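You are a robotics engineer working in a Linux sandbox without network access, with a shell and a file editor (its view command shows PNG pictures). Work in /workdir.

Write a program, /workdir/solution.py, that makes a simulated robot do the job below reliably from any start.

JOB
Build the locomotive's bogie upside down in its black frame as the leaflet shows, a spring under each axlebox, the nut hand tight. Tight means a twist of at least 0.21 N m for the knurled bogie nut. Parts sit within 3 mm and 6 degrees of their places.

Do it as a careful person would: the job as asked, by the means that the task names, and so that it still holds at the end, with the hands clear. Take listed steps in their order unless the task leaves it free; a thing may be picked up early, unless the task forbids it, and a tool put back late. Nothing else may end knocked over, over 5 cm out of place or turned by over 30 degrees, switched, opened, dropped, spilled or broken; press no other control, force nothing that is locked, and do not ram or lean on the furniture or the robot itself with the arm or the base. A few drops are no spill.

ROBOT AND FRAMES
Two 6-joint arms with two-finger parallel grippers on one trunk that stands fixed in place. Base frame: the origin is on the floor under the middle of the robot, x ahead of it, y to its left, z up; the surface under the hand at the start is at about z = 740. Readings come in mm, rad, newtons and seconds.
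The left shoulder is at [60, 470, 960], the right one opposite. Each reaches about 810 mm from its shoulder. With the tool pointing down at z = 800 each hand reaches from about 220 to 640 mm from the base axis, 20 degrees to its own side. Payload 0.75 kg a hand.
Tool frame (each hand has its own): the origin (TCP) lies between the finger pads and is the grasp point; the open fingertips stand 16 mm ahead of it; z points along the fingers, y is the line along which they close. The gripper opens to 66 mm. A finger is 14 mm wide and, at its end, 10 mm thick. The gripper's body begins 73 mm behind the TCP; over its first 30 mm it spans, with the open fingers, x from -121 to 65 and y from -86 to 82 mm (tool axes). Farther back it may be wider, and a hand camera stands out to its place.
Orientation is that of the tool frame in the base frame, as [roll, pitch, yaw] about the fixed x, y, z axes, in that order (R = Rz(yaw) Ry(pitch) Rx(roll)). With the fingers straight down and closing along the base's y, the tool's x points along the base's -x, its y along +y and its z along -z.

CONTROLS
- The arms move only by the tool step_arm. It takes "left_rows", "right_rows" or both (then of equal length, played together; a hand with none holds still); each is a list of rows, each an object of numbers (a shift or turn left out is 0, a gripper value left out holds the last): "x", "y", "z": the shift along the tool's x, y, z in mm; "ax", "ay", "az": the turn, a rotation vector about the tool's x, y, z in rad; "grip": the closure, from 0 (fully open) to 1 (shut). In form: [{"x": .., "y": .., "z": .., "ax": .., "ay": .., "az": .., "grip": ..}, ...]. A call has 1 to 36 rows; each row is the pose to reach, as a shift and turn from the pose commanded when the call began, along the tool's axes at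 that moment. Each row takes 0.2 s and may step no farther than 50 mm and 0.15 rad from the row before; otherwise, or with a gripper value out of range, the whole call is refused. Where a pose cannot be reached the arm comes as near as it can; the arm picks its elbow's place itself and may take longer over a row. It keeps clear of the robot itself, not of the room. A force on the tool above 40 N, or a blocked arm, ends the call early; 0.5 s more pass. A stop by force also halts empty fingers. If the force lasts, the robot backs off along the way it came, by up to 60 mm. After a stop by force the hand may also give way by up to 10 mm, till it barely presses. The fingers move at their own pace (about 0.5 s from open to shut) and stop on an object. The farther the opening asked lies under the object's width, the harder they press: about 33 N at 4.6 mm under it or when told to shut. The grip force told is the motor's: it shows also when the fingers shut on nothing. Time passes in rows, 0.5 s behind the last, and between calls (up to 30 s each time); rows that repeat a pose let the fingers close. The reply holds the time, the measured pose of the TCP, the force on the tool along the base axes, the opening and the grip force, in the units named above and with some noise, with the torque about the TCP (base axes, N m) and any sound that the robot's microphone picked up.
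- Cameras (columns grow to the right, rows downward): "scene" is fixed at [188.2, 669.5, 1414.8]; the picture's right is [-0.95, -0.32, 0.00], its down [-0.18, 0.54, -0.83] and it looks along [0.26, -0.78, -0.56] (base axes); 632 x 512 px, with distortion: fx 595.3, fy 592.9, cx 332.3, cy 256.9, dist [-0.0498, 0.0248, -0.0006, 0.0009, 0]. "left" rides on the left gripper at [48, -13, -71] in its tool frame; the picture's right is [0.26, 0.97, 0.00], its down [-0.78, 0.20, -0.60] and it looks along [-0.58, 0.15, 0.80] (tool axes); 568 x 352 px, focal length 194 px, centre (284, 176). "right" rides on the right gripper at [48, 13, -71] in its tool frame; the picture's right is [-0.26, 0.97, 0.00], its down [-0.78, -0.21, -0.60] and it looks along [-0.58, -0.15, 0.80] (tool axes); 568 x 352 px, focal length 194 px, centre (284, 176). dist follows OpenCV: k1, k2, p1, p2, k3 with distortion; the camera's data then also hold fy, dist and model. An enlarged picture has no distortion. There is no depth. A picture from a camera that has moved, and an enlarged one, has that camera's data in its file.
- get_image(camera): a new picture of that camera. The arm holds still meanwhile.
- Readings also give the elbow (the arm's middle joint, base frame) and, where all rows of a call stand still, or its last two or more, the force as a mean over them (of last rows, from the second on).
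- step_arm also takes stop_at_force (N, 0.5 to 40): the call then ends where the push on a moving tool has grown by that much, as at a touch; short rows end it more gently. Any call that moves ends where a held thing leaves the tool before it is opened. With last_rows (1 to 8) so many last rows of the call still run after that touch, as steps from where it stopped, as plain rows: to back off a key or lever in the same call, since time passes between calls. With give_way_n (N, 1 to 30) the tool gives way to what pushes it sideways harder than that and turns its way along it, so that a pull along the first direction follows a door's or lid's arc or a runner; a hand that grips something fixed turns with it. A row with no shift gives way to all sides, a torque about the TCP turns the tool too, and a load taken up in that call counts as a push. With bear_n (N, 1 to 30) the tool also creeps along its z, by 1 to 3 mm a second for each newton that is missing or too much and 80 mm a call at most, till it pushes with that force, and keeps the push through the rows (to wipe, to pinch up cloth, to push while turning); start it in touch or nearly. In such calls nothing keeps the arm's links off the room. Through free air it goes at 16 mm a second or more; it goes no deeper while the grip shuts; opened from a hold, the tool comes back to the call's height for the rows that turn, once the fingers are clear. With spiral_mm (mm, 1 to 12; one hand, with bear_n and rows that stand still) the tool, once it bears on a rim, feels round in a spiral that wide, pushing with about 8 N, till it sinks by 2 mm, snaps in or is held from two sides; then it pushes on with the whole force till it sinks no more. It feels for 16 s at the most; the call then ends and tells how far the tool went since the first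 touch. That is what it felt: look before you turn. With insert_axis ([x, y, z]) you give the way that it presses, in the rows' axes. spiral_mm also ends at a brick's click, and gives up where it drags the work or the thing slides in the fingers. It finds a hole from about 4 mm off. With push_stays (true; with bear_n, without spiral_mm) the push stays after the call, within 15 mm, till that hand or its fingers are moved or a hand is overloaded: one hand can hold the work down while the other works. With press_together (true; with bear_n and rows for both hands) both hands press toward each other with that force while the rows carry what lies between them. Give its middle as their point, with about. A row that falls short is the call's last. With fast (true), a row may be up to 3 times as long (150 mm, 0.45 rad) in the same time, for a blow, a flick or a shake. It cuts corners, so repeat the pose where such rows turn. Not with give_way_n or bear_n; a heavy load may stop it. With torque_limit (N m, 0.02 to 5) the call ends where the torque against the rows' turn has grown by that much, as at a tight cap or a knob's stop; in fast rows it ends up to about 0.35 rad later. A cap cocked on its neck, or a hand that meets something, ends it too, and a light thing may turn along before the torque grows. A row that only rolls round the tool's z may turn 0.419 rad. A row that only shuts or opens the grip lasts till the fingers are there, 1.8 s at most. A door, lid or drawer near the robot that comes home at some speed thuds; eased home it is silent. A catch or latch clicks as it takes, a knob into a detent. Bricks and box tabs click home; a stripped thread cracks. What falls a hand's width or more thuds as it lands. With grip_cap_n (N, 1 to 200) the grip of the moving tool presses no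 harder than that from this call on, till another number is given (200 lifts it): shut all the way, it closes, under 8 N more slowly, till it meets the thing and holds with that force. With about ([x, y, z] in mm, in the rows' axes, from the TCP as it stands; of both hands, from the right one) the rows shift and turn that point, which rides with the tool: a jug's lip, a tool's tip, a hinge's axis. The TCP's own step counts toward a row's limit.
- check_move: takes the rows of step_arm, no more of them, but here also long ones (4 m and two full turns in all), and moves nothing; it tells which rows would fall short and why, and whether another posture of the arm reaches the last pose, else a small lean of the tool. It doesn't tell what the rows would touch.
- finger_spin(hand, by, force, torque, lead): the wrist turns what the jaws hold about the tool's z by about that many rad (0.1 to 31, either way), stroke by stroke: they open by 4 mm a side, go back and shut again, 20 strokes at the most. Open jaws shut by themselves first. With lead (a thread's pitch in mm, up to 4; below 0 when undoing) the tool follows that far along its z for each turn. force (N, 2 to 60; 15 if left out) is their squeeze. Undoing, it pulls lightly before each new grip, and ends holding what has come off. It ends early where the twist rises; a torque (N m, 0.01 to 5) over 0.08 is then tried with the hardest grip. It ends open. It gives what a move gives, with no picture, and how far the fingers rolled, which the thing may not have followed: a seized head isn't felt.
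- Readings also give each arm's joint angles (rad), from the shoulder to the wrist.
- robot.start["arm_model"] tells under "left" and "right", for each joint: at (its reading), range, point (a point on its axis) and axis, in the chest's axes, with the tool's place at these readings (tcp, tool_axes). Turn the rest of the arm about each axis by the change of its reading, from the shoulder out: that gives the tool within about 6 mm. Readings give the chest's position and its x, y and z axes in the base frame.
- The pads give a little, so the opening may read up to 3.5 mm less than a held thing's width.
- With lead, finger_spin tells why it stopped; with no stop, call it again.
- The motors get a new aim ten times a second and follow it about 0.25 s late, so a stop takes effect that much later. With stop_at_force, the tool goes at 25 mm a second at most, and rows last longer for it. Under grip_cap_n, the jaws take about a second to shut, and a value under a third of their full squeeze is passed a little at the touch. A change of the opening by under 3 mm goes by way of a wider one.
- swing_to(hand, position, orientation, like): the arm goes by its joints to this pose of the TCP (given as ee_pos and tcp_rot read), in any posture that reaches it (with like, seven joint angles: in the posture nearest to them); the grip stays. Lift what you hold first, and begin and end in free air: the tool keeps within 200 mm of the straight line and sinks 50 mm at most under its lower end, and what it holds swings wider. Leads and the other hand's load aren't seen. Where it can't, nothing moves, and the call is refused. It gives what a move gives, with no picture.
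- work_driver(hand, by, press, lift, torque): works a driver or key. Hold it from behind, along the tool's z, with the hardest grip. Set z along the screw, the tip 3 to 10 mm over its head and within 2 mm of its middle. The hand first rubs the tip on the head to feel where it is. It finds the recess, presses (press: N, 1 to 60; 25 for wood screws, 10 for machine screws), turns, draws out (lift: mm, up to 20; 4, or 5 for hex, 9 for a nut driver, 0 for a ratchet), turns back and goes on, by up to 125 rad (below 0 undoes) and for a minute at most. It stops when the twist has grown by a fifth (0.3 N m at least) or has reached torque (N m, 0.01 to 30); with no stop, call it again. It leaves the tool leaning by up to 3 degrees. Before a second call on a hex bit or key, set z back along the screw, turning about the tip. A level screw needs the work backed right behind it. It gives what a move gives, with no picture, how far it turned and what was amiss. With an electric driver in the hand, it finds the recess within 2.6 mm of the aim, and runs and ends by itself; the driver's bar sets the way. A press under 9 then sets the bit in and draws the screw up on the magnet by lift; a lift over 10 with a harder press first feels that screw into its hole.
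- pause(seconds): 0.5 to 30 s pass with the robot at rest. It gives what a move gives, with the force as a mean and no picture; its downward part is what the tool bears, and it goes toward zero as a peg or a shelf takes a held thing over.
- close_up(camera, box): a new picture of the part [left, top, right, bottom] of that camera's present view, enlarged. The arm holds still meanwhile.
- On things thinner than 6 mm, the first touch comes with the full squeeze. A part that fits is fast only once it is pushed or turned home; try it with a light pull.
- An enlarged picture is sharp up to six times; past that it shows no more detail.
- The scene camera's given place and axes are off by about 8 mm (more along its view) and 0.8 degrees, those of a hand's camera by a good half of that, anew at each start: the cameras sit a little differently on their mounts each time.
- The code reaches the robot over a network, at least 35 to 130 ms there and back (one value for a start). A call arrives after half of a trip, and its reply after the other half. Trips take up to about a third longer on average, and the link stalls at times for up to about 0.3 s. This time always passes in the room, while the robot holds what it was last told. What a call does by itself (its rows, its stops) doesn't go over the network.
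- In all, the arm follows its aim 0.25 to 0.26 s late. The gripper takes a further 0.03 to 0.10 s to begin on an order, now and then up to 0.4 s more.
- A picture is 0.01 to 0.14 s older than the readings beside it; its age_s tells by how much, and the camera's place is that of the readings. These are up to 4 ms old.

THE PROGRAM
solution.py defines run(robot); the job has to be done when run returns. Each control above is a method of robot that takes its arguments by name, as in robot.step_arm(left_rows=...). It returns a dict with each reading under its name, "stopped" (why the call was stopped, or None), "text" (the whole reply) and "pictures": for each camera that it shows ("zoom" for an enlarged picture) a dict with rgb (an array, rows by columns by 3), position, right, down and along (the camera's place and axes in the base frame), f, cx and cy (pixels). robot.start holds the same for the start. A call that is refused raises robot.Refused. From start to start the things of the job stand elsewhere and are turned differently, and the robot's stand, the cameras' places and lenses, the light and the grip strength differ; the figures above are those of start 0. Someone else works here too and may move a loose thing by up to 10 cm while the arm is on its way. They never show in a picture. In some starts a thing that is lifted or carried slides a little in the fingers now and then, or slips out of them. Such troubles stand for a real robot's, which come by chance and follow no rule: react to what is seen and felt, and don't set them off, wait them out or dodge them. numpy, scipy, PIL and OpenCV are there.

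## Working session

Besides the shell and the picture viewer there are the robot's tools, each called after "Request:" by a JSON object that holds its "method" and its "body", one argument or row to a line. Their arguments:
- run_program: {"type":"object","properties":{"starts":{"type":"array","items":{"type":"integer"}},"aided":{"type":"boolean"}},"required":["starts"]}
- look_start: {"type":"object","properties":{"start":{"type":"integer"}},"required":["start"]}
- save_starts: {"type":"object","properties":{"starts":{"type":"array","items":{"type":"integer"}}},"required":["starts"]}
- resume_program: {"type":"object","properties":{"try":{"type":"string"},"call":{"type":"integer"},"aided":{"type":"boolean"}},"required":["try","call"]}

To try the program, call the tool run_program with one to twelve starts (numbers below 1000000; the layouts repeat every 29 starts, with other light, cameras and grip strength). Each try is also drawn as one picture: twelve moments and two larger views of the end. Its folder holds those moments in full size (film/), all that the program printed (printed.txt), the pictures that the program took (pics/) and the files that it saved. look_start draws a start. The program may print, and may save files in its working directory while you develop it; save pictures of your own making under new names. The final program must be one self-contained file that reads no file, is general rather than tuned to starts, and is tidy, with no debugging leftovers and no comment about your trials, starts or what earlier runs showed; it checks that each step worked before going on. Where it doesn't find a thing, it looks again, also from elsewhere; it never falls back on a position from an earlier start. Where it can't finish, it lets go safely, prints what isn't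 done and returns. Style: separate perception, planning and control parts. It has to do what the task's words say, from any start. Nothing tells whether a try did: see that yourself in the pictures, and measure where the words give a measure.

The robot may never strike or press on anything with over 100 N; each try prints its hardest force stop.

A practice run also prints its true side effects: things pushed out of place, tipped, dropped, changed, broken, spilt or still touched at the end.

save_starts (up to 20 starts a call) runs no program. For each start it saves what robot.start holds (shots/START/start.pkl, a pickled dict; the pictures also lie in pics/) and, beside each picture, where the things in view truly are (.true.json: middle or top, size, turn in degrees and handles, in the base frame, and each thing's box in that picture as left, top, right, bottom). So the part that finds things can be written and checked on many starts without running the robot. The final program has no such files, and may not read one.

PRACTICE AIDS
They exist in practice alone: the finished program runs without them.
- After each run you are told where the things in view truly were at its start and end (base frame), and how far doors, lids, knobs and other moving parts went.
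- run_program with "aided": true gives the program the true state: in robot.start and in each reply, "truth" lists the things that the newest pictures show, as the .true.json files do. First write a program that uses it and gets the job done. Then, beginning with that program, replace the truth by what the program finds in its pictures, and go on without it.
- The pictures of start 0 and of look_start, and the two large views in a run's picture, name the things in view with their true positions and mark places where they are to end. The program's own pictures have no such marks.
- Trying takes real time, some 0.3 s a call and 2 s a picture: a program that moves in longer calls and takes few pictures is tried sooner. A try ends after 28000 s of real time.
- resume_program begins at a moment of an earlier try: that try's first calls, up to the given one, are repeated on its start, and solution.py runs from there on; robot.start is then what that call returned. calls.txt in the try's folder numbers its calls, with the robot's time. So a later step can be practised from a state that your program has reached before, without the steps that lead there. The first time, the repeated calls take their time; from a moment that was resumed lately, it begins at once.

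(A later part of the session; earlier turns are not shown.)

```bash
cd /workdir; cat src/f_task.py
```

```text
# ======================================================================================
# Planning: how to take a part, and where to put it
# ======================================================================================

def contacts(a, b, across=(0 * EX,)):
    return np.vstack([np.linspace(a, b, 11) + shift for shift in across])


def holds_of(kind):
    """The ways to pinch the kind: middle, closing axis, width, where the pads touch it (from the
    middle), the share of that to be covered, the depths in the hand to try, and a cost."""
    end_ring = circle(1.0, 12)
    if kind is SPRING:
        return [(0 * EZ, EY, 11.7, contacts(-6.5 * EZ, 6.5 * EZ), 0.6, (10, 11.5, 13, 14, 15), 0),
                (0 * EZ, EZ, 14.0, 5 * end_ring, 0.6, (10, 12, 14), 0.3)]
    if kind is AXLEBOX:
        upright = (-10 * EZ, 10 * EZ)
        return [(0 * EZ, EY, 18.6, contacts(*upright, (-5 * EX, 0 * EX, 5 * EX)), 0.5, (8, 11, 14, 17, 20), 0),
                (0 * EZ, EX, 30.0, contacts(*upright, (-8 * EY, 8 * EY)), 0.25, (7, 10, 13, 16, 19), 0.3)] + [
                (0 * EZ, side * EZ, 22.0, contacts(-8 * EY, 8 * EY, (-7 * EX, 7 * EX)), 0.3, (9, 12), 1.5) for side in (1, -1)]
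    if kind is WASHER:
        return [(0 * EZ, EY, 22.6, contacts(-1.5 * EZ, 1.5 * EZ), 0.9, (11, 12.3, 13.6, 14.6), 0)]
    if kind is NUT:
        return [(3 * EZ, EY, 27.8, contacts(-5.5 * EZ, 5.5 * EZ), 0.85, (5, 8, 10, 12, 14), 0)] + [
            (0 * EZ, side * EZ, 18.0, 7 * end_ring, 0.5, (6, 9, 12), 0.3) for side in (1, -1)]
    if kind is WHEEL_SET:
        return [(z * EZ, EY, 13.0, contacts(-4 * EZ, 4 * EZ), 0.6, (6,), 0.06 * abs(z)) for z in (0, 7)] + [
            (vec(31, 0, 47.5), side * EZ, 11.0, contacts(-4 * EX, 4 * EX), 0.6, (2,), 3.0) for side in (1, -1)]
    if kind is KEEP_PLATE:
        return [(y * EY, EX, 44.0, contacts(-3.5 * EZ, 3.5 * EZ), 0.9, (8, 10.5, 13), 0.04 * abs(y)) for y in (0, 8, -8)] + [
            (vec(x, 30, -2.3), side * EY, 12.0, contacts(-4 * EX, 4 * EX), 0.6, (9, 12, 14.5), 1 + 0.02 * abs(x))
            for x in (-45, -35, 35, 45) for side in (1, -1)]
    if kind is FRAME:
        return [(vec(x, 30, 42), side * EY, 11.8, contacts(-4 * EZ, 4 * EZ), 0.6, (4,), 0.01 * abs(x))
                for x in (-38, -25, 25, 38) for side in (1, -1)]
    return [(vec(x, y, 13), closing, 7.0, contacts(-2 * EZ, 2 * EZ), 0.4, (14.2,), 0.01 * abs(y))
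            for x, y in PEGS for closing in circle(1.0, 12)]


@functools.lru_cache(maxsize=None)
def grasps_of(kind):
    """All grasps of the kind: the tool's poses in the part's axes, the widths and the costs."""
    tools, widths, costs = [], [], []
    for middle, closing, width, touched, wanted, depths, cost in holds_of(kind):
        first = unit(np.cross(closing, EX if abs(closing[0]) < 0.5 else EY))
        for angle in np.radians(np.arange(0, 360, 7.5)):
            along = turn(angle * closing) @ first
            axes = np.c_[np.cross(closing, along), closing, along]
            for aside, depth in itertools.product((0, 2.5, -2.5, 4.5, -4.5, 6.5, -6.5) if kind in SMALL else (0,), depths):
                x, _, z = (touched @ axes + (aside, 0, depth)).T
                covered = np.clip(np.minimum(7 - np.abs(x), TIP - z) / 4, 0, 1).mean() / wanted
                if covered > 0.2:
                    tools.append(pose(middle - axes @ (aside, 0, depth), axes))
                    widths.append(width)
                    costs.append(cost + 0.06 * abs(aside) + 0.01 * depth + 3 * max(0.0, 1 - covered) ** 2)
    tools = (kind.twins[:, None] @ np.array(tools)).reshape(-1, 4, 4)
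    distinct = np.unique(tools[:, :3].reshape(-1, 12).round(2) + 0.0, axis=0, return_index=True)[1]
    return tools[distinct], np.take(widths, distinct, mode="wrap"), np.take(costs, distinct, mode="wrap")


def lies_lengthwise(kind, place):
    """Whether it is a small part that, as it lies, has to be met from a certain side."""
    return kind in SMALL and kind.rests[kind.rest_of(place)[0]][1] > 0


def skewed_grasps(kind, place):
    """Grasps that meet the lying part askew. They will do to bring it nearer, but not to turn or fit it."""
    grasps, widths, costs = grasps_of(kind)
    up, skews = kind.rest_of(place)[1], np.radians((-30, -20, -10, 10, 20, 30))
    level = np.abs(grasps[:, :3, 1] @ up) < 0.3
    return (np.concatenate([pose(rotation=turn(skew * up)) @ grasps[level] for skew in skews]),
            np.concatenate([widths[level] + kind.shape.radius * abs(skew) for skew in skews]),
            np.concatenate([costs[level] + 1 + 4 * abs(skew) for skew in skews]))


def squared(kind, place):
    """The same pose, a round part being spun so that its y axis lies level."""
    if len(kind.twins) == len(TWOFOLD):
        return place
    axis = place[:3, 2]
    level = unit(np.cross(axis, EZ if abs(axis[2]) < 0.999 else EX))
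    return pose(place[:3, 3], np.c_[np.cross(level, axis), level, axis])


def aligned(kind, place, like):
    """The same pose, as the twin that is turned least from the other pose."""
    twins = place @ kind.twins
    place = twins[np.einsum("nij,ij->n", twins[:, :3, :3], like[:3, :3]).argmax()]
    if len(kind.twins) == len(TWOFOLD):
        return place
    return pose(place[:3, 3], swing(like[:3, 2], place[:3, 2]) @ like[:3, :3])


def stances(kind, rest):
    """The part's orientations in that rest, but for turns about the vertical."""
    turned = pose(rotation=kind.lying(kind.rests[rest][0], 0)) @ kind.twins
    return turned[np.unique(turned[:, 2, :3].round(3) + 0.0, axis=0, return_index=True)[1]]


@functools.lru_cache(maxsize=None)
def underside(kind, rest):
    """Points on the part's lower side, as it lies in that rest on the origin."""
    place = stances(kind, rest)[0]
    box = apply(place, kind.shape.box_corners)
    axes = [np.linspace(a, b, 2 + int((b - a) / step)) for a, b, step in zip(box.min(0), box.max(0), (8, 8, 3))]
    points = np.stack(np.meshgrid(*axes), -1).reshape(-1, 3)
    points = points[kind.shape.distance(apply(inverse(place), points)) < 2.5]
    return points[np.unique(points[:, :2], axis=0, return_index=True)[1]] - box[:, 2].min() * EZ


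def lean_of(tools):
    return np.arccos(np.clip(-tools[..., 2, 2], -1, 1))


def posture_cost(chain, tools, weight=0.0):
    """Prefers an upright hand clear of the robot's body, joints clear of their limits and an elbow that is well bent."""
    q = chain.joints(tools)
    slack = np.minimum(q - JOINT_LOW, JOINT_HIGH - q).min(-1)
    wrist, off_platform = tools[..., :2, 3] - HAND * tools[..., :2, 2], platform_gap(tools)
    possible = (slack > 0.02) & (np.linalg.norm(wrist, axis=-1) > 235) & (wrist[..., 0] > 190) & (off_platform > 6)
    cost = 1.5 * lean_of(tools) ** 2 + 3 * np.maximum(0.15 - slack, 0) + 0.02 * np.abs(q[..., 5]) + 0.15 * q[..., 3] ** 2
    cost += 0.1 * np.maximum(26 - off_platform, 0)
    cost += (0.4 + 0.1 * weight) * (np.maximum(false_force(q, weight) - 23, 0) / 6) ** 2
    excess = overload(q, weight) + 0.1
    return np.where(possible, cost + (excess > 0) * (0.8 + 0.5 * excess), np.inf)


def crowding(clearance, least):
    cost = 6 / np.maximum(clearance, 1.0) ** 2 - 6 / FAR ** 2 + 6 * np.maximum(1 - clearance, 0)
    return np.where(clearance > least, cost, np.inf)


def cheapest(costs, count):
    """The indices of the lowest finite costs."""
    order = np.argpartition(costs, min(count, len(costs) - 1))[:count]
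    return order[np.isfinite(costs[order])]


def sorts_of(poses, millimetres):
    """One pose of each sort, as indices, and the sort of each pose; within a sort, they are so near to each other."""
    keys = np.c_[poses[:, :3, :3].reshape(-1, 9) * 10, poses[:, :3, 3] / millimetres].round() + 0.0
    _, typical, sort = np.unique(keys, True, True, axis=0)
    return typical, sort.ravel()


class Seat:
    """A place in the frame: a part's pose there, and how far above it the part first meets the frame
    (clear), has to be in line (entry), would slide home by itself (guided) and is to be let go (drop)."""

    def __init__(self, kind, position, clear, entry, guided, drop=0.0):
        self.kind, self.position = kind, vec(*position)
        self.clear, self.entry, self.guided, self.drop = clear, entry, guided, drop
        self.yaws = {WHEEL_SET: (90, 270), WASHER: range(0, 360, 45), NUT: range(0, 360, 45)}.get(kind, (0, 180))
        self.pose = pose(position, kind.lying(kind.rests[0][0], rad(self.yaws[0])))
        self.part, self.attempts = None, 0


def seats_in_order():
    return ([Seat(SPRING, (x, y, 21), 38, 7, 3.1) for x, y in SLOTS] + [Seat(AXLEBOX, (x, y, 39), 24, 24, 13) for x, y in SLOTS]
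            + [Seat(WHEEL_SET, (x, 0, 41.3), 50, 16.3, 11.6, 8.5) for x in (60, -60)]
            + [Seat(KEEP_PLATE, (0, 0, 56), 31, 26, 3.1), Seat(WASHER, (0, 0, 62), 18, 18, 10, 4.5), Seat(NUT, (0, 0, 73), 14, 14, 10.1, 7)])


class Move:
    """One pick and place: the tool's pose in the part's axes, and the part's pose where it is let go."""

    def __init__(self, arm, part, start, grasp, width, openings, goal, seat, cost):
        self.arm, self.part, self.start, self.grasp, self.width = arm, part, start, grasp, width
        self.opening, self.release = openings
        self.goal, self.seat, self.cost = goal, seat, cost
        self.askew = False

    @property
    def pick(self):
        return self.start @ self.grasp

    def is_held(self):
        return self.width - 4.5 - 0.55 * self.askew * self.part.kind.shape.radius < self.arm.gap < self.width + 2.5


APPROACH, MOST_LEAN = 18.0, rad(53)


def hover_over(kind, tools):
    return raised(backed(tools, APPROACH), 24 if kind in SMALL else 50)


class Planner:
    """Chooses arm, grasp and placing for the parts, with a stop on the way where one move won't do."""

    STOP_COST, ROLLING_COST, GOOD_COST, POOR_COST = 1.2, 1.2, 2.2, 9.2
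    ROOM_TO_TAKE, ROOM_TO_LEAVE = -0.3, 1.0
    DRAGS, MOST_DRAG = np.vstack([circle(15, 12), circle(29, 12)]), 33.0

    def __init__(self, stock, left, right):
        self.stock, self.left, self.right = stock, left, right
        self.mishaps, self.dragged = [], {FRAME: 0 * EX, PARTS_BOARD: 0 * EX}

    def pose_cost(self, arm, tools, kind):
        """The cost of the postures, and of being like those in which something went wrong."""
        costs = posture_cost(arm.chain, tools, kind.weight)
        for failed in self.mishaps:
            alike = (tools[..., :3, :3] * failed[:3, :3]).sum((-1, -2)) > 2.9
            costs += 2.5 * alike * (np.linalg.norm(tools[..., :3, 3] - failed[:3, 3], axis=-1) < 30)
        return costs

    def placing_cost(self, arm, tools, kind, seat):
        """The same, but a seat needs a shoulder that can still lift its load."""
        strain = np.maximum(overload(arm.chain.joints(tools), kind.weight) + 0.1, 0) if seat else 0
        return self.pose_cost(arm, tools, kind) + 8 * strain

    def picks(self, arm, kind, start, others, askew):
        """The grasps that the arm reaches above the ground and whose pads are free, with their widths and first costs."""
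        grasps, widths, costs = skewed_grasps(kind, start) if askew else grasps_of(kind)
        keep = grasps[:, :3, 2] @ start[2, :3] < -math.cos(MOST_LEAN)
        keep[keep] = others.clearance(start @ grasps[keep], widths[keep] + 4.6, PAD_CORNERS) > self.ROOM_TO_TAKE
        grasps, widths, costs = grasps[keep], widths[keep], costs[keep]
        height = others.height(start @ grasps, widths + 8)
        costs = costs + self.pose_cost(arm, start @ grasps, kind) + 0.2 * np.maximum(3 - height, 0)
        keep = np.isfinite(costs) & (height > 0.4)
        return grasps[keep], widths[keep], costs[keep]

    def taking(self, arm, kind, tools, widths, room, others):
        """The cost of what stands near each pick, and the opening that leaves most room."""
        openings = np.minimum(widths[:, None] + 2 * vec(7, 4, 2.3), OPENING)
        clear = np.array([room.clearance(tools, gaps, FINGER_SKIN) for gaps in openings.T])
        opening = openings[np.arange(len(tools)), (clear + 0.05 * openings.T * (clear > 1.0)).argmax(0)]
        clear, hover = clear.max(0), hover_over(kind, tools)
        good = np.flatnonzero(clear > self.ROOM_TO_TAKE)
        if len(good):
            way = [(room, tools, opening, BODY_SKIN), (room, backed(tools, APPROACH / 2), opening, FINGER_SKIN),
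                   (room, backed(tools, APPROACH), opening, slice(None)), (others, raised(tools, 12), widths, FINGER_SKIN)]
            clear[good] = np.min([clear[good]] + [space.clearance(poses[good], gaps[good], skin) for space, poses, gaps, skin in way], 0)
        reached = arm.chain.slack(np.array([hover, raised(tools, 25)])).min(0) > -0.08
        return np.where(reached, crowding(clear, self.ROOM_TO_TAKE), np.inf), opening

    def leaving(self, arm, kind, tools, widths, room, rise):
        """The cost of what stands near each placing, and the opening to let go with."""
        openings = np.minimum(widths[:, None] + 2 * (vec(10, 4.5) if kind is WHEEL_SET else vec(4.5, 2.5)), OPENING)
        clear = np.array([room.clearance(tools, gaps, FINGER_SKIN) for gaps in openings.T])
        choice = (clear[0] < np.minimum(clear[1], 3.0)).astype(int)
        clear = clear[choice, np.arange(len(tools))]
        good = np.flatnonzero(clear > self.ROOM_TO_LEAVE)
        if len(good):
            clear[good] = np.minimum(clear[good], room.clearance(tools[good], widths[good]))
        reached = arm.chain.slack(raised(tools, rise)) > 0
        return np.where(reached, crowding(clear, self.ROOM_TO_LEAVE) + 0.3 * choice, np.inf), openings[np.arange(len(tools)), choice]

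    def settings(self, kind, grasps, widths, ways, rest, seat):
        """The ways to set the grasped part down about the origin: the grasp's index, the part's pose, a cost."""
        index, way = np.nonzero(lean_of(ways @ grasps[:, None]) < MOST_LEAN + rad(20))
        places, costs = ways[way], np.zeros(len(index))
        if not len(index):
            return index, places, costs
        if kind.rests[rest][1] == 0:
            closing = (places @ grasps[index])[:, :2, 1]
            places[:, :3, :3] = Rotation.from_euler("z", np.arctan2(*closing.T)[:, None]).as_matrix() @ places[:, :3, :3]
        tools = places @ grasps[index]
        if seat:
            keep, costs = lean_of(tools) < rad(40), 2 * lean_of(tools) ** 2
            if kind is NUT:
                aside = np.linalg.norm(tools[:, :2, 3], axis=1)
                keep, costs = (lean_of(tools) < rad(7)) & (aside < 4), 4 * aside
            return index[keep], raised(places[keep], seat.drop), costs[keep]
        steep = np.flatnonzero((lean_of(tools) > rad(25)) & (np.abs(tools[:, 2, 1]) < 0.05) & (kind in SMALL))
        hinges = unit(np.cross(tools[steep, :3, 2], -EZ))
        for tilt in (rad(10), rad(20)) if len(steep) else ():
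            tipped = places[steep]
            tipped[:, :3, :3] = Rotation.from_rotvec(tilt * hinges).as_matrix() @ tipped[:, :3, :3]
            index, places = np.r_[index, index[steep]], np.concatenate([places, tipped])
< truncated lines 272-338 >
....chain.shoulder[:2], axis=1) for a in (arm, self.right)}
        costs = (np.maximum(reach[self.right] - 555, 0) / 50) ** 2
        costs = (np.minimum(costs, 5) if len(away_from) else costs) + (np.maximum(reach[arm] - 570, 0) / 90) ** 2
        costs += np.linalg.norm(spots - part.middle[:2], axis=1) / 500 + 30 / (at(room.ground.room, spots) + 1)
        costs += np.maximum(330 - np.minimum(np.linalg.norm(spots, axis=1), reach[arm]), 0) / 40
        costs += 5 * np.maximum(1 - np.linalg.norm(spots - self.stock.frame.middle[:2], axis=1) / (150 + kind.shape.radius), 0)
        for point in away_from:
            costs += 8 * (np.linalg.norm(spots - point[:2], axis=1) < 70 + kind.shape.radius)
        usable = (costs < 12) & (room.ground.beyond_board(spots) < 340)
        spots, costs = np.c_[spots[usable], room.ground.level(spots[usable])], costs[usable]
        turns, under = np.array([rot_z(rad(yaw)) for yaw in range(0, 360, 15)]), underside(kind, rest)
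        feet, rest_of_it = (spots[:, None, None] + under[which] @ turns.transpose(0, 2, 1) for which in (under[:, 2] < 12, under[:, 2] >= 12))
        free = at(room.free, feet).min(2) * (room.ground.level(feet) == spots[:, None, None, 2]).all(2)
        free *= (rest_of_it[..., 2] + 6 > np.maximum(at(room.skyline, rest_of_it), at(room.ground.canopy, rest_of_it) + FAR)).all(2)
        costs = costs[:, None] + np.where(free > 7, 12 / np.maximum(free, 1), np.inf)
        costs += self.ROLLING_COST * (kind is WHEEL_SET) * (turns @ stances(kind, rest)[0][:3, 2])[:, 1] ** 2
        sites, site_costs = [], []
        while len(sites) < 110 and np.isfinite(costs).any():
            best = costs.min(1).argmin()
            for yaw in np.flatnonzero(np.isfinite(costs[best])):
                sites.append(pose(spots[best], turns[yaw]))
                site_costs.append(costs[best, yaw])
            costs[np.linalg.norm(spots - spots[best], axis=1) < 45] = np.inf
        return np.array(sites), np.array(site_costs)

    def onto_table(self, part, start, rest, away_from=(), ignoring=(), askew=False):
        """For each arm that can, its best move of the part to a free place, where it is to lie in that rest."""
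        for arm in (self.right, self.left):
            if norm(start[:2, 3] - arm.chain.shoulder[:2]) < 790:
                sites = self.free_sites(arm, part, rest, away_from, ignoring)
                move = self.best_move(arm, part, start, rest, *sites, ignoring=ignoring, askew=askew)
                if move:
                    yield move

    def plan(self, part, seat, start=None, stops=2, ignoring=()):
        """The first move of the cheapest way into the seat with so many stops at most, and that way's cost."""
        start = part.pose if start is None else start
        best = self.into_frame(part, start, seat, ignoring=ignoring)
        best, cost = (best, best.cost) if best else (None, np.inf)
        lies = part.kind.rest_of(start)[0]
        ways = [(0, 0, False, self.GOOD_COST)] * (stops > 0)
        if stops > 1:
            ways += [(rest, 1, False, self.POOR_COST) for rest in {lies, 1 if lies else 0}]
            ways += [(lies, 1, True, self.POOR_COST)] * lies_lengthwise(part.kind, start)
        for rest, more_stops, askew, good_enough in ways:
            for move in self.onto_table(part, start, rest, ignoring=ignoring, askew=askew) if cost > good_enough else ():
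                if move.cost + self.STOP_COST < cost:
                    onward = self.plan(part, seat, levelled(part.kind, move.goal), more_stops, ignoring)[1]
                    if move.cost + self.STOP_COST + onward < cost:
                        best, cost = move, move.cost + self.STOP_COST + onward
        return best, cost

    def clearing(self, part, away_from):
        """The cheapest move of the part, as it lies, away from the points, or None.

        The right arm is preferred, since the places that both arms reach are few.
        """
        rest = part.kind.rest_of(part.pose)[0]
        moves = list(self.onto_table(part, part.pose, rest, away_from))
        if lies_lengthwise(part.kind, part.pose) and all(move.cost > self.POOR_COST / 2 for move in moves):
            moves += self.onto_table(part, part.pose, rest, away_from, askew=True)
        return min(moves, key=lambda move: move.cost + 3 * (move.arm is self.left), default=None)

    def gripping(self, part, askew=False):
        """A cheap way to take hold of the part, as a move that leads nowhere, or None."""
        kind, start, others, moves = part.kind, squared(part.kind, part.pose), self.stock.room(part), []
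        room = others if kind is PARTS_BOARD else others.with_body(kind.shape, start)
        for arm in (self.right, self.left):
            if norm((part.middle - arm.chain.shoulder)[:2]) < 790:
                grasps, widths, costs = self.picks(arm, kind, start, others, askew)
                tried = np.argsort(costs)[np.unique(np.geomspace(1, len(costs), 200).astype(int)) - 1] if len(costs) else []
                if len(tried):
                    more, openings = self.taking(arm, kind, start @ grasps[tried], widths[tried], room, others)
                    best = (costs[tried] + more).argmin()
                    moves.append(Move(arm, part, start, grasps[tried[best]], widths[tried[best]], (openings[best],) * 2,
                                      None, None, costs[tried[best]] + more[best]))
        return min((move for move in moves if np.isfinite(move.cost)), key=lambda move: move.cost, default=None)

    def difficulty(self, part, kind=FRAME, shift=0 * EX):
        """The cost of taking hold of the part in any way, supposing that no other loose part were
        there, and that the frame or the board lay elsewhere by the shift."""
        supposed, stock = copy.copy(self), Stock(copy.copy(self.stock.ground))
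        stock.parts = [copy.copy(other) for other in self.stock.parts if other not in self.stock.loose()] + [copy.copy(part)]
        stock.relocate(kind, shifted(stock.frame.pose if kind is FRAME else stock.ground.board, shift))
        supposed.stock, supposed.mishaps = stock, [] if shift.any() else self.mishaps
        moves = [supposed.gripping(stock.parts[-1], askew) for askew in {False, lies_lengthwise(part.kind, part.pose)}]
        return min((move.cost for move in moves if move), default=np.inf)

    def drags(self, thing):
        """The shifts that leave the frame or the board near its first place, each with the parts that are in its way."""
        stock, ground, is_board = self.stock, self.stock.ground, thing.kind is PARTS_BOARD
        standing = [part for part in stock.parts if part is not thing and not (ground.beyond_board(part.middle) < 0 if is_board else part.seat)]
        wheeled = any(part.kind is WHEEL_SET for part in stock.riders())
        half = BOARD_HALF if is_board else BOGIE_HALF if wheeled else FRAME.shape.high[:2]
        rim = skin_of((*-half, 6), (*half, 7), 5)
        rim = apply(thing.pose, rim[(np.abs(rim[:, :2]) > half - 1).any(1)])

        def gap(part, shift):
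            if part.kind in SMALL and stock.in_frame(part):
                return thing.kind.shape.distance(apply(inverse(thing.pose) @ part.pose, part.kind.shape.vertices) - shift @ thing.pose[:3, :3]).min()
            return part.kind.shape.distance(apply(inverse(part.pose), rim + shift)).min()

        for shift in self.DRAGS:
            met = [part for part in standing if min(gap(part, shift * k / 5) for k in range(1, 6)) < min(gap(part, 0 * EX) - 0.5, 3)]
            clear = is_board or ground.beyond_board(rim + shift).min() > min(ground.beyond_board(rim).min() - 0.5, 3)
            clear = clear and at(ground.open, rim + shift).sum() >= at(ground.open, rim).sum() and stock.frame not in met
            if clear and norm(self.dragged[thing.kind] + shift) < self.MOST_DRAG:
                yield shift, met

    def dragging(self, part):
        """A short drag of the frame or the board that makes the part much easier to take, or a move that
        clears the way for it; or None."""
        stock, best, in_the_way = self.stock, None, []
        things = [Part(PARTS_BOARD, Fit(stock.ground.board, 1.0, 0))]
        if stock.ground.beyond_board(part.middle) > 0:
            things = [thing for thing in [stock.frame] + things if stock.ground.float_of(*part.body) < 3
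                      and thing.kind.shape.distance(apply(inverse(thing.pose), part.middle[None]))[0] < 45]
        wanted = min(self.difficulty(part) - 3, self.POOR_COST + 2) if things else 0
        for thing in things if wanted > 1.5 else ():
            start, move = thing.pose, self.gripping(thing)
            for shift, met in sorted(self.drags(thing), key=lambda drag: len(drag[1])) if move else ():
                cost = 0.7 * len(met) + norm(shift) / 60
                if cost + 0.5 < wanted and part not in met and move.arm.chain.slack(shifted(move.pick, shift)) > 0:
                    cost += self.difficulty(part, thing.kind, shift)
                    log("  drag?", thing.kind.name, shift, len(met), cost)  # DEV
                    if cost < wanted:
                        best, wanted, in_the_way, move.goal = move, cost, met, shifted(start, shift)
        return next(filter(None, (self.clearing(other, [other.middle]) for other in in_the_way)), None) if in_the_way else best

    def unblocking(self, part, seat, worth):
        """A move that takes away a thing which keeps the part from a way cheaper than worth, or None."""
        near = [other for other in self.stock.loose() if other is not part]
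        wanted, cost = self.plan(part, seat, ignoring=near) if near else (None, np.inf)
        if not cost < worth:
            return None
        gap = {other: min(norm(other.middle - place[:3, 3]) for place in (wanted.start, wanted.goal)) for other in near}
        near = sorted((other for other in near if gap[other] < 240), key=lambda other: gap[other] - other.kind.shape.radius)
        for other in near[::-1]:
            rest = [thing for thing in near if thing is not other]
            move, its_cost = self.plan(part, seat, ignoring=rest)
            if its_cost < cost + 2:
                near, wanted = rest, move
        taking, leaving = ([backed(tool, distance)[:3, 3] for distance in (0, 120)] for tool in (wanted.pick, wanted.goal @ wanted.grasp))
        moves = (self.clearing(other, taking + (leaving if for_good else [other.middle])) for for_good in (True, False) for other in near)
        return next(filter(None, moves), None)

    def making_room(self, seat):
        """A move that takes away a part astray in the frame, or one that the wheels would shut in; or None."""
        frame = self.stock.frame
        for part in self.stock.loose():
            points = np.abs(apply(inverse(frame.pose) @ part.pose, part.kind.shape.vertices)[:, :2])
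            under_wheels = seat.kind is WHEEL_SET and (points - BOGIE_HALF).max(1).min() < (20 if part.kind in SMALL else 4)
            astray = self.stock.in_frame(part)
            move = self.clearing(part, [frame.middle]) if under_wheels or astray else None
            if (under_wheels or astray) and (not move or move.cost > self.POOR_COST):
                move = self.dragging(part) or move
            if astray and not move:
                move = self.undoing(part)
            if move:
                return move
        return None

    def undoing(self, part):
        """A move that takes off the topmost of the fitted parts which shut in this one, or None."""
        if any(other.kind in LARGE and self.stock.in_frame(other) for other in self.stock.loose()):
            return None
        for kind, reach in ((WASHER, 200), (KEEP_PLATE, 200), (WHEEL_SET, 90), (AXLEBOX, 30)):
            covers = [other for other in self.stock.of(kind) if other.seat and norm((other.middle - part.middle)[:2]) < reach]
            if covers:
                return self.clearing(min(covers, key=lambda other: norm(other.middle - part.middle)), [self.stock.frame.middle])
        return None

    def next_move(self, seat):
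        """The move that best furthers the filling of the seat, or None."""
        move, ways = self.making_room(seat), []
        if move:
            return move
        parts = [part for part in self.stock.loose() if part.kind is seat.kind]
        for part in sorted(parts, key=lambda part: norm(part.middle - self.right.chain.shoulder) + 100 * part.misses):
            move, cost = self.plan(part, seat)
            if cost < self.POOR_COST:
                return move
            ways.append((cost, part, move))
        ways.sort(key=lambda way: way[0])
        moves = itertools.chain((self.unblocking(part, seat, cost - 5) for cost, part, _ in ways),
                                (self.dragging(part) for _, part, _ in ways), (move for _, _, move in ways))
        return next(filter(None, moves), None)

    def pressing(self, part):
        """The pose of the shut right hand with its tips on the middle of a wheel set's axle, or None."""
        arm, top = self.right, part.middle + 6.5 * EZ
        tools = np.array([backed(pose(top, pointing(rad(yaw), rad(lean), arm.chain.bearing(top))), TIP)
                          for yaw in range(0, 360, 15) for lean in (0, 10, 20, 30)])
        clear = self.stock.room().clearance(raised(tools, 8), np.zeros(len(tools)))
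        costs = posture_cost(arm.chain, tools) + posture_cost(arm.chain, raised(tools, 35)) + crowding(clear, 1.0)
        costs += np.abs(tools[:, :3, 1] @ part.pose[:3, 2])
        return tools[costs.argmin()] if np.isfinite(costs.min()) else None

    def adapt(self, move):
        """Keep the move's grasp for the part as now seen; tells whether that is still a good one."""
        part = move.part
        start = aligned(part.kind, part.pose, move.start)
        change, move.start = difference(start, move.start), start
        if norm(change[:3]) > 25 or norm(change[3:]) > rad(25):
            return False
        others = self.stock.room(part)
        room, pick, widths = others.with_body(part.kind.shape, start), move.pick[None], vec(move.width)
        cost, opening = self.taking(move.arm, part.kind, pick, widths, room, others)
        move.opening, height = opening[0], room.height(pick, opening)[0]
        log("  adapt", change * np.r_[1, 1, 1, 57, 57, 57], cost, height)  # DEV
        return cost[0] < max(6.0, move.cost + 2) and height > -0.5 and move.arm.chain.slack(move.pick) > 0

    def setting_aside(self, held):
        """A move that puts what the hand holds on a free place, or else back where it lay."""
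        part = held.part
        for rest in range(len(part.kind.rests)):
            move = self.best_move(held.arm, part, held.start, rest, *self.free_sites(held.arm, part, rest), held=held)
            if move:
                return move
        held.goal, held.release, held.seat = held.start, held.opening, None
        return held
```

```bash
cd /workdir; sed -n 268,342p src/f_task.py
```

```text
        for tilt in (rad(10), rad(20)) if len(steep) else ():
            tipped = places[steep]
            tipped[:, :3, :3] = Rotation.from_rotvec(tilt * hinges).as_matrix() @ tipped[:, :3, :3]
            index, places = np.r_[index, index[steep]], np.concatenate([places, tipped])
            costs = np.r_[costs, np.full(len(steep), 12 * tilt ** 2)]
        places = raised(places, -(places[:, 2, :3] @ kind.shape.vertices.T).min(1))
        tools = places @ grasps[index]
        lowest = (hand_points(tools, widths[index] + 9, OUTERMOST)[..., 2] - 2 * SKIN_ROOM[OUTERMOST]).min(1)
        drop = np.maximum(1.0 - lowest, 0)
        keep = (drop < (7 if kind is KEEP_PLATE else 5)) & (lean_of(tools) < MOST_LEAN)
        return index[keep], raised(places, drop)[keep], (costs + 0.4 * drop)[keep]

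    def best_move(self, arm, part, start, rest, sites, site_costs, seat=None, held=None, ignoring=(), askew=False):
        """The cheapest move of the part from the start onto one of the sites (level poses), or None.

        Reach is reckoned for all pairs of grasp and site; the room around them only for the most
        promising ones. With held (a move under way), the grasp is given.
        """
        kind, start = part.kind, squared(part.kind, start)
        others = self.stock.room(part, *ignoring)
        room = others.with_body(kind.shape, start)
        grasps, widths, costs = (held.grasp[None], vec(held.width), vec(0)) if held else self.picks(arm, kind, start, others, askew)
        ways = pose(rotation=levelled(kind, start)[:3, :3])[None] if askew else stances(kind, rest)
        index, places, extra = self.settings(kind, grasps, widths, ways, rest, seat)
        if not len(index) or not len(sites):
            return None
        on_site = places @ grasps[index]
        samples, alike = sorts_of(on_site, 0.2)
        typical, sort = sorts_of(on_site[samples], 0.2 if seat else 40)
        placing = (self.placing_cost(arm, sites @ on_site[samples[typical], None], kind, seat) + site_costs)[sort]
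        rise = seat.clear + 8 - seat.drop if seat else 25
        opening, release = np.full(len(grasps), held.opening if held else np.nan), np.full(placing.shape, np.nan)
        for effort in itertools.count():
            picking, unseen = costs[index] + extra, np.isnan(opening[index])
            hoped, checked = picking + placing.min(1)[alike], np.where(np.isnan(release), np.inf, placing)
            known = np.where(unseen, np.inf, picking + checked.min(1)[alike])
            if known.min() <= hoped.min() + 0.05 * effort or effort > 40:
                break
            if unseen[hoped.argmin()]:
                batch = np.unique(index[cheapest(np.where(unseen, hoped, np.inf), 60 + 12 * effort)])
                more, opening[batch] = self.taking(arm, kind, start @ grasps[batch], widths[batch], room, others)
                costs[batch] += more
            else:
                lead = np.full(len(samples), np.inf)
                np.minimum.at(lead, alike[~unseen], picking[~unseen])
                batch = cheapest(np.where(np.isnan(release), lead[:, None] + placing, np.inf).ravel(), 60 + 12 * effort)
                batch = sample, site = np.unravel_index(batch, placing.shape)
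                tools = sites[site] @ on_site[samples[sample]]
                more, release[batch] = self.leaving(arm, kind, tools, widths[index[samples[sample]]], others, rise)
                placing[batch] = self.placing_cost(arm, tools, kind, seat) + site_costs[site] + more
        row = known.argmin()
        if np.isinf(known[row]):
            return None
        chosen, site = index[row], checked[alike[row]].argmin()
        move = Move(arm, part, start, grasps[chosen], widths[chosen], (opening[chosen], release[alike[row], site]),
                    sites[site] @ places[row], seat, known[row] - 0.8 * site_costs[site])
        move.askew = held.askew if held else askew
        return move

    def into_frame(self, part, start, seat, **options):
        sites = np.array([self.stock.frame.pose @ pose(seat.position, rot_z(rad(yaw))) for yaw in seat.yaws])
        return self.best_move(self.right, part, start, 0, sites, np.zeros(len(sites)), seat, **options)

    def free_sites(self, arm, part, rest, away_from=(), ignoring=()):
        """Bare level places where the arm may leave the part, and their costs.

        The right hand has to reach them, unless the part is only taken away from some points.
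        A wheel set is best left so that it would roll along the table and not toward its edge.
        """
        kind, room, spots = part.kind, self.stock.room(part, *ignoring), GRID[4::8, 4::8].reshape(-1, 2)
        reach = {a: np.linalg.norm(spots - a.chain.shoulder[:2], axis=1) for a in (arm, self.right)}
        costs = (np.maximum(reach[self.right] - 555, 0) / 50) ** 2
        costs = (np.minimum(costs, 5) if len(away_from) else costs) + (np.maximum(reach[arm] - 570, 0) / 90) ** 2
        costs += np.linalg.norm(spots - part.middle[:2], axis=1) / 500 + 30 / (at(room.ground.room, spots) + 1)
        costs += np.maximum(330 - np.minimum(np.linalg.norm(spots, axis=1), reach[arm]), 0) / 40
```

```bash
cd /workdir; sed -n 1,300p src/i_job.py
```

```text
# ======================================================================================
# Control: the job
# ======================================================================================

STROKE, MOST_ATTEMPTS = 2.6, 18
RUNNING_TWIST, HARD_TWIST, PROOF_TWIST = 0.18, 0.38, (0.22, 0.26)
SEATED = {SPRING: 0.4, AXLEBOX: 0.42, WHEEL_SET: 0.45, KEEP_PLATE: 0.55, WASHER: 0.6, NUT: 0.6}
MOST_TILT = {SPRING: 6.0, AXLEBOX: 6.0, WHEEL_SET: 1.3, KEEP_PLATE: 3.0, WASHER: 6.0}
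FEELING_ROUND = [(0, 0), (0, 0), (1.5, 0), (-1.5, 0), (0, 1.5), (0, -1.5)]
WHEEL_DRIFT = 0.55  # how far the loaded hand gives way along its x while a wheel set goes in


class Job(Bench):
    """Builds the bogie step by step, looking before and after each."""

    def __init__(self, robot):
        super().__init__(robot)
        self.seats, self.planner, self.setbacks = seats_in_order(), None, 0

    def empty_seats(self):
        return [seat for seat in self.seats if not seat.part]

    def build(self):
        """Work on the first empty seat till none is left, or till one has taken too many attempts."""
        if not self.planner:
            self.get_to_know()
            self.planner = Planner(self.stock, self.left, self.right)
        upset = False
        while self.empty_seats():
            seat = self.empty_seats()[0]
            if not seat.attempts: checkpoint(self)  # DEV
            seat.attempts += 1
            if seat.attempts > MOST_ATTEMPTS:
                raise Trouble(f"the {seat.kind.name} could not be fitted")
            try:
                if upset:
                    self.recover()
                upset = False
                self.work_on(seat)
            except Trouble as trouble:
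                log("TROUBLE", trouble)  # DEV
                if seat.attempts < 6: checkpoint(self, "trouble")  # DEV
                upset = True

    def work_on(self, seat):
        """Make one move that brings a part to the seat or nearer to it."""
        move = self.choose(seat)
        if not move:
            log("DEAD END", seat.kind.name)  # DEV
            seat.attempts += MOST_ATTEMPTS // 3
            self.stock.parts = [part for part in self.stock.parts if part.seat or part.kind is not seat.kind]
            return
        log("PLAN", move.part.kind.name, move.arm.side, "seat" if move.seat else "table", "askew" * move.askew, move.start[:3, 3], move.goal[:3, 3], "cost %.2f" % move.cost, "lean", np.degrees(lean_of(np.array([move.pick, move.goal @ move.grasp]))), move.width, move.opening, move.release, inverse(move.grasp)[:3, 3], "t", move.arm.reply["time_s"], "cpu", cpu())  # DEV
        if move.part.kind in (FRAME, PARTS_BOARD):
            return self.drag(move)
        if move.part.seat:
            log("UNDO")  # DEV
            move.part.seat.part = move.part.seat = None
        astray = self.stock.in_frame(move.part)
        if move.seat and seat.kind in LARGE and not self.preview(move):
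            return
        try:
            if not self.pick_up(move):
                return
            if move.seat:
                self.insert(move)
            else:
                self.put_down(move)
        except Stopped:
            self.planner.mishaps.append(move.goal @ move.grasp if self.move else move.pick)
            raise
        if astray and move.part.kind is WHEEL_SET:
            for under in self.stock.of(AXLEBOX):
                if under.seat and norm((under.middle - move.start[:3, 3])[:2]) < 75:
                    self.inspect(self.right, under, under.seat)

    def choose(self, seat):
        """The next move for the seat, or None; what is needed for it and not known is searched for."""
        stock = self.stock
        if FRAME in stock.missing() or not any(part.kind is seat.kind for part in stock.loose()):
            self.search(lambda: {FRAME, seat.kind} & set(stock.missing()), None)
        return None if FRAME in stock.missing() else self.planner.next_move(seat)

    # ---- taking ----

    def lose(self, part):
        """Forget the part's place, and search for it from there."""
        log("LOST", part.kind.name, part.middle)  # DEV
        self.stock.parts.remove(part)
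        self.search(lambda: part.kind in self.stock.missing(), part.middle)

    def sight(self, arm, part):
        """Look at the part from where the hand is; tells whether it is there."""
        view = arm.look(part.surroundings)
        fit = self.stock.refit(part, view)
        log("  sight", fit.score, fit.flat, fit.pose[:3, 3], fit.pose[:3, 3] - part.middle, truth_near(part, self))  # DEV
        note_fit(view, part.kind, fit)  # DEV
        change = difference(aligned(part.kind, fit.pose, part.pose), part.pose)
        unmoved = norm(change[:3]) < 4 and norm(change[3:]) < rad(10) and not part.misses
        seen = fit.score > SURE[part.kind] - 0.07 or unmoved and fit.score > SEATED[part.kind]
        if seen:
            part.pose = fit.pose
        return seen

    def take_hold(self, move):
        """Go down on the part and close the fingers; tells whether they hold it, and backs off if not."""
        arm = move.arm
        arm.open_to(move.opening)
        arm.follow([arm.chain.within_reach(tool) for tool in
                    line(arm.tool, backed(move.pick, APPROACH)) + line(backed(move.pick, APPROACH), backed(move.pick, 9))])
        above = arm.ease(move.pick[:3, 3], aside=0.9, stride=5.0)
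        if above < 5:
            arm.open_to(0)
        log("  grip", above, arm.gap, move.width, difference(arm.tool, move.pick) * np.r_[1, 1, 1, 57, 57, 57])  # DEV
        if above < 5 and move.is_held():
            return True
        self.planner.mishaps.append(move.pick)
        arm.open_to(move.opening)
        arm.go_straight(backed(arm.tool, APPROACH))
        return False

    def drag(self, move):
        """Draw the frame or the board a little aside, and see where it has come to lie."""
        arm, kind, shift = move.arm, move.part.kind, (move.goal - move.start)[:3, 3]
        arm.open_to(move.opening + 12)
        self.travel(arm, arm.chain.within_reach(hover_over(kind, move.pick)))
        if kind is FRAME and not self.sight_frame(arm):
            return self.find_frame(arm)
        move.start = move.part.pose
        if not self.take_hold(move):
            return
        made = arm.pull(shift)
        log("  DRAGGED", kind.name, shift, made)  # DEV
        self.planner.dragged[kind] = self.planner.dragged[kind] + made
        self.stock.relocate(kind, shifted(move.start, made))
        arm.open_to(move.opening)
        arm.go_straight(raised(backed(arm.tool, APPROACH), 24), 50)
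        if kind is FRAME:
            self.find_frame(arm)
        else:
            self.sight_board(arm)

    def pick_up(self, move):
        """Take the part as planned; tells whether that could be done."""
        arm, part, kind = move.arm, move.part, move.part.kind
        arm.open_to(min(OPENING, move.opening + 12))
        self.travel(arm, arm.chain.within_reach(hover_over(kind, move.pick)))
        if not self.sight(arm, part):
            if not (self.face([arm], part.middle, 170, without=part) and self.sight(arm, part)):
                self.lose(part)
                return False
            self.travel(arm, arm.chain.within_reach(hover_over(kind, move.pick)))
        if not self.planner.adapt(move):
            return False
        if not self.take_hold(move):
            part.misses += 1
            if self.stock.ground.beyond_board(part.middle) < 30:
                self.sight_board(arm)
            if part.misses == 3:
                self.lose(part)
            return False
        off = inverse(move.start) @ arm.tool
        move.grasp = shifted(move.grasp, (off[:3, 3] - move.grasp[:3, 3]) @ move.grasp[:3, [0, 2]] @ move.grasp[:3, [0, 2]].T)
        self.move, self.setbacks = move, 0
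        try:
            arm.bear(kind.weight)
            if kind in LARGE:
                arm.heave(10)
            else:
                arm.go_straight(raised(arm.tool, 12), 40)
        except Trouble:
            self.planner.mishaps.append(move.pick)
            self.leave_here(move)
            return False
        return True

    def check_hold(self, move):
        """Look at the part in the hand and note how it is held."""
        arm, part = move.arm, move.part
        self.feel_hold(move)
        view = arm.look(part.box)
        fit = fit_held(part.kind, view, move.grasp)
        log("  held", fit.score, fit.count, difference(inverse(view.tool) @ fit.pose, inverse(move.grasp)) * np.r_[1, 1, 1, 57, 57, 57], truth_held(part, self, view, fit))  # DEV
        note_fit(view, part.kind, fit)  # DEV
        if fit.score > 0.4:
            part.pose, move.grasp = fit.pose, inverse(fit.pose) @ view.tool
        return view

    def let_go(self, move):
        arm = move.arm
        arm.bear(0.0)
        move.part.pose, self.move = arm.tool @ inverse(move.grasp), None
        arm.open_to(move.release)

    def leave_here(self, move):
        """Lower the part where the hand is, till something bears it, and let go."""
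        log("  LEAVE", move.part.kind.name)  # DEV
        arm, part = move.arm, move.part
        self.feel_hold(move)
        room, points = self.stock.room(part), apply(part.pose, part.kind.shape.vertices)
        height = (points[:, 2] - np.maximum(at(room.tops, points), room.ground.level(points))).min()
        with contextlib.suppress(Stopped):
            if height > 12:
                arm.go_straight(raised(arm.tool, 10 - height), 40)
            arm.ease(arm.tool[:3, 3] - 14 * EZ, aside=5.0)
        move.release, part.misses = move.opening, part.misses + 1
        self.let_go(move)
        arm.go_straight(backed(arm.tool, APPROACH), 50)

    def put_down(self, move):
        arm, part = move.arm, move.part
        self.travel(arm, raised(move.goal @ move.grasp, 25))
        if not move.askew:
            self.check_hold(move)
        goal = move.goal @ move.grasp
        goal = raised(goal, max(0.0, 0.8 - self.stock.room().height(goal[None], move.release)[0]))
        arm.go_straight(raised(goal, 9))
        arm.ease(goal[:3, 3], aside=3.0, above=0.7, stride=4.5)
        self.let_go(move)
        part.pose, part.misses = levelled(part.kind, part.pose), 0
        part.pose = raised(part.pose, -self.stock.ground.float_of(*part.body))
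        arm.go_straight(raised(backed(arm.tool, 10), 14), 50)

    # ---- fitting ----

    def find_frame(self, arm):
        """Look for the frame from higher up, and then from other sides."""
        stock, eyes = self.stock, []
        self.travel(arm, arm.chain.within_reach(raised(arm.tool, TABLE + 240 - arm.tool[2, 3])))
        for _ in range(4):
            view = arm.look()
            fit = stock.refit_frame([view])
            if fit.score < SURE[FRAME]:
                fit = stock.hunt_frame(view)
            log("  hunt", fit.score, fit.count, difference(fit.pose, stock.frame.pose) * np.r_[1, 1, 1, 57, 57, 57])  # DEV
            note_fit(view, FRAME, fit)  # DEV
            if fit.score > SURE[FRAME] and fit.count > 300:
                return stock.move_frame(fit.pose)
            eyes.append(view.eye)
            self.face([arm], stock.frame.middle, 330, shunned=eyes)
        raise Trouble("the frame was not found")

    def preview(self, move):
        """Measure the frame from where a large part, which may hide it, is to be held.

        Tells whether the move still suits the frame.
        """
        arm, before = move.arm, self.stock.frame.pose
        arm.open_to(move.width)
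        self.travel(arm, arm.chain.within_reach(raised(move.goal @ move.grasp, move.seat.clear + 9)))
        if not self.sight_frame(arm):
            self.find_frame(arm)
            return False
        move.goal = self.stock.frame.pose @ inverse(before) @ move.goal
        return norm(difference(self.stock.frame.pose, before) * TRAVEL_OF_RIM) < 15

    def follow_frame(self, move, *zoomed):
        """Look for the frame under the held part; tells whether it was seen without leaving the place.

        What shows past the keep plate, and at times past a wheel, only serves to confirm the preview.
        """
        arm, kind, frame = move.arm, move.part.kind, self.stock.frame
        if kind is not KEEP_PLATE and self.sight_frame(arm, *zoomed):
            return True
        if kind in SMALL:
            self.find_frame(arm)
            return False
        fit = self.stock.fit_bogie(frame.pose, [arm.look()], (7, 5, 3, 2))
        log("  frame?", fit.score, fit.count, difference(fit.pose, frame.pose) * np.r_[1, 1, 1, 57, 57, 57])  # DEV
        if fit.count > 60 and (fit.score < 0.38 or norm(difference(fit.pose, frame.pose)[:2]) > 6):
            self.planner.mishaps.append(move.goal @ move.grasp)
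            raise Trouble("the frame does not show where it was")
        return True

    def reach_frame(self, move):
        """Bring the part high over its seat; if the frame or the hold has changed much, plan the placing anew."""
        arm, stock, before, grasp = move.arm, self.stock, self.stock.frame.pose, move.grasp
        in_frame = inverse(before) @ move.goal
        self.travel(arm, arm.chain.within_reach(raised(move.goal @ move.grasp, move.seat.clear + 34 - move.seat.drop)))
        self.check_hold(move)
        self.follow_frame(move)
        slip = difference(inverse(move.grasp), inverse(grasp))
        if norm(difference(stock.frame.pose, before) * TRAVEL_OF_RIM) > 15 or norm(slip[:3]) > 2.5 or norm(slip[3:]) > rad(4):
            anew = self.planner.into_frame(move.part, move.start, move.seat, held=move)
            log("  anew", anew and anew.cost)  # DEV
            if not anew:
                raise Trouble(f"the {move.part.kind.name} needs another grasp")
            in_frame, move.release = inverse(stock.frame.pose) @ anew.goal, anew.release
        return raised(in_frame, -move.seat.drop)

    def line_up(self, move, in_frame):
        """Hold the part over its seat, by the pictures; returns the tool's pose with the part seated."""
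        arm, seat = move.arm, move.seat
        for _ in range(5):
            hover = arm.chain.within_reach(raised(self.stock.frame.pose @ in_frame @ move.grasp, seat.clear + 9))
            way = difference(hover, arm.tool)
            if norm(way[:2]) > 12 or norm(way[3:]) > rad(15):
                self.travel(arm, hover)
            else:
```

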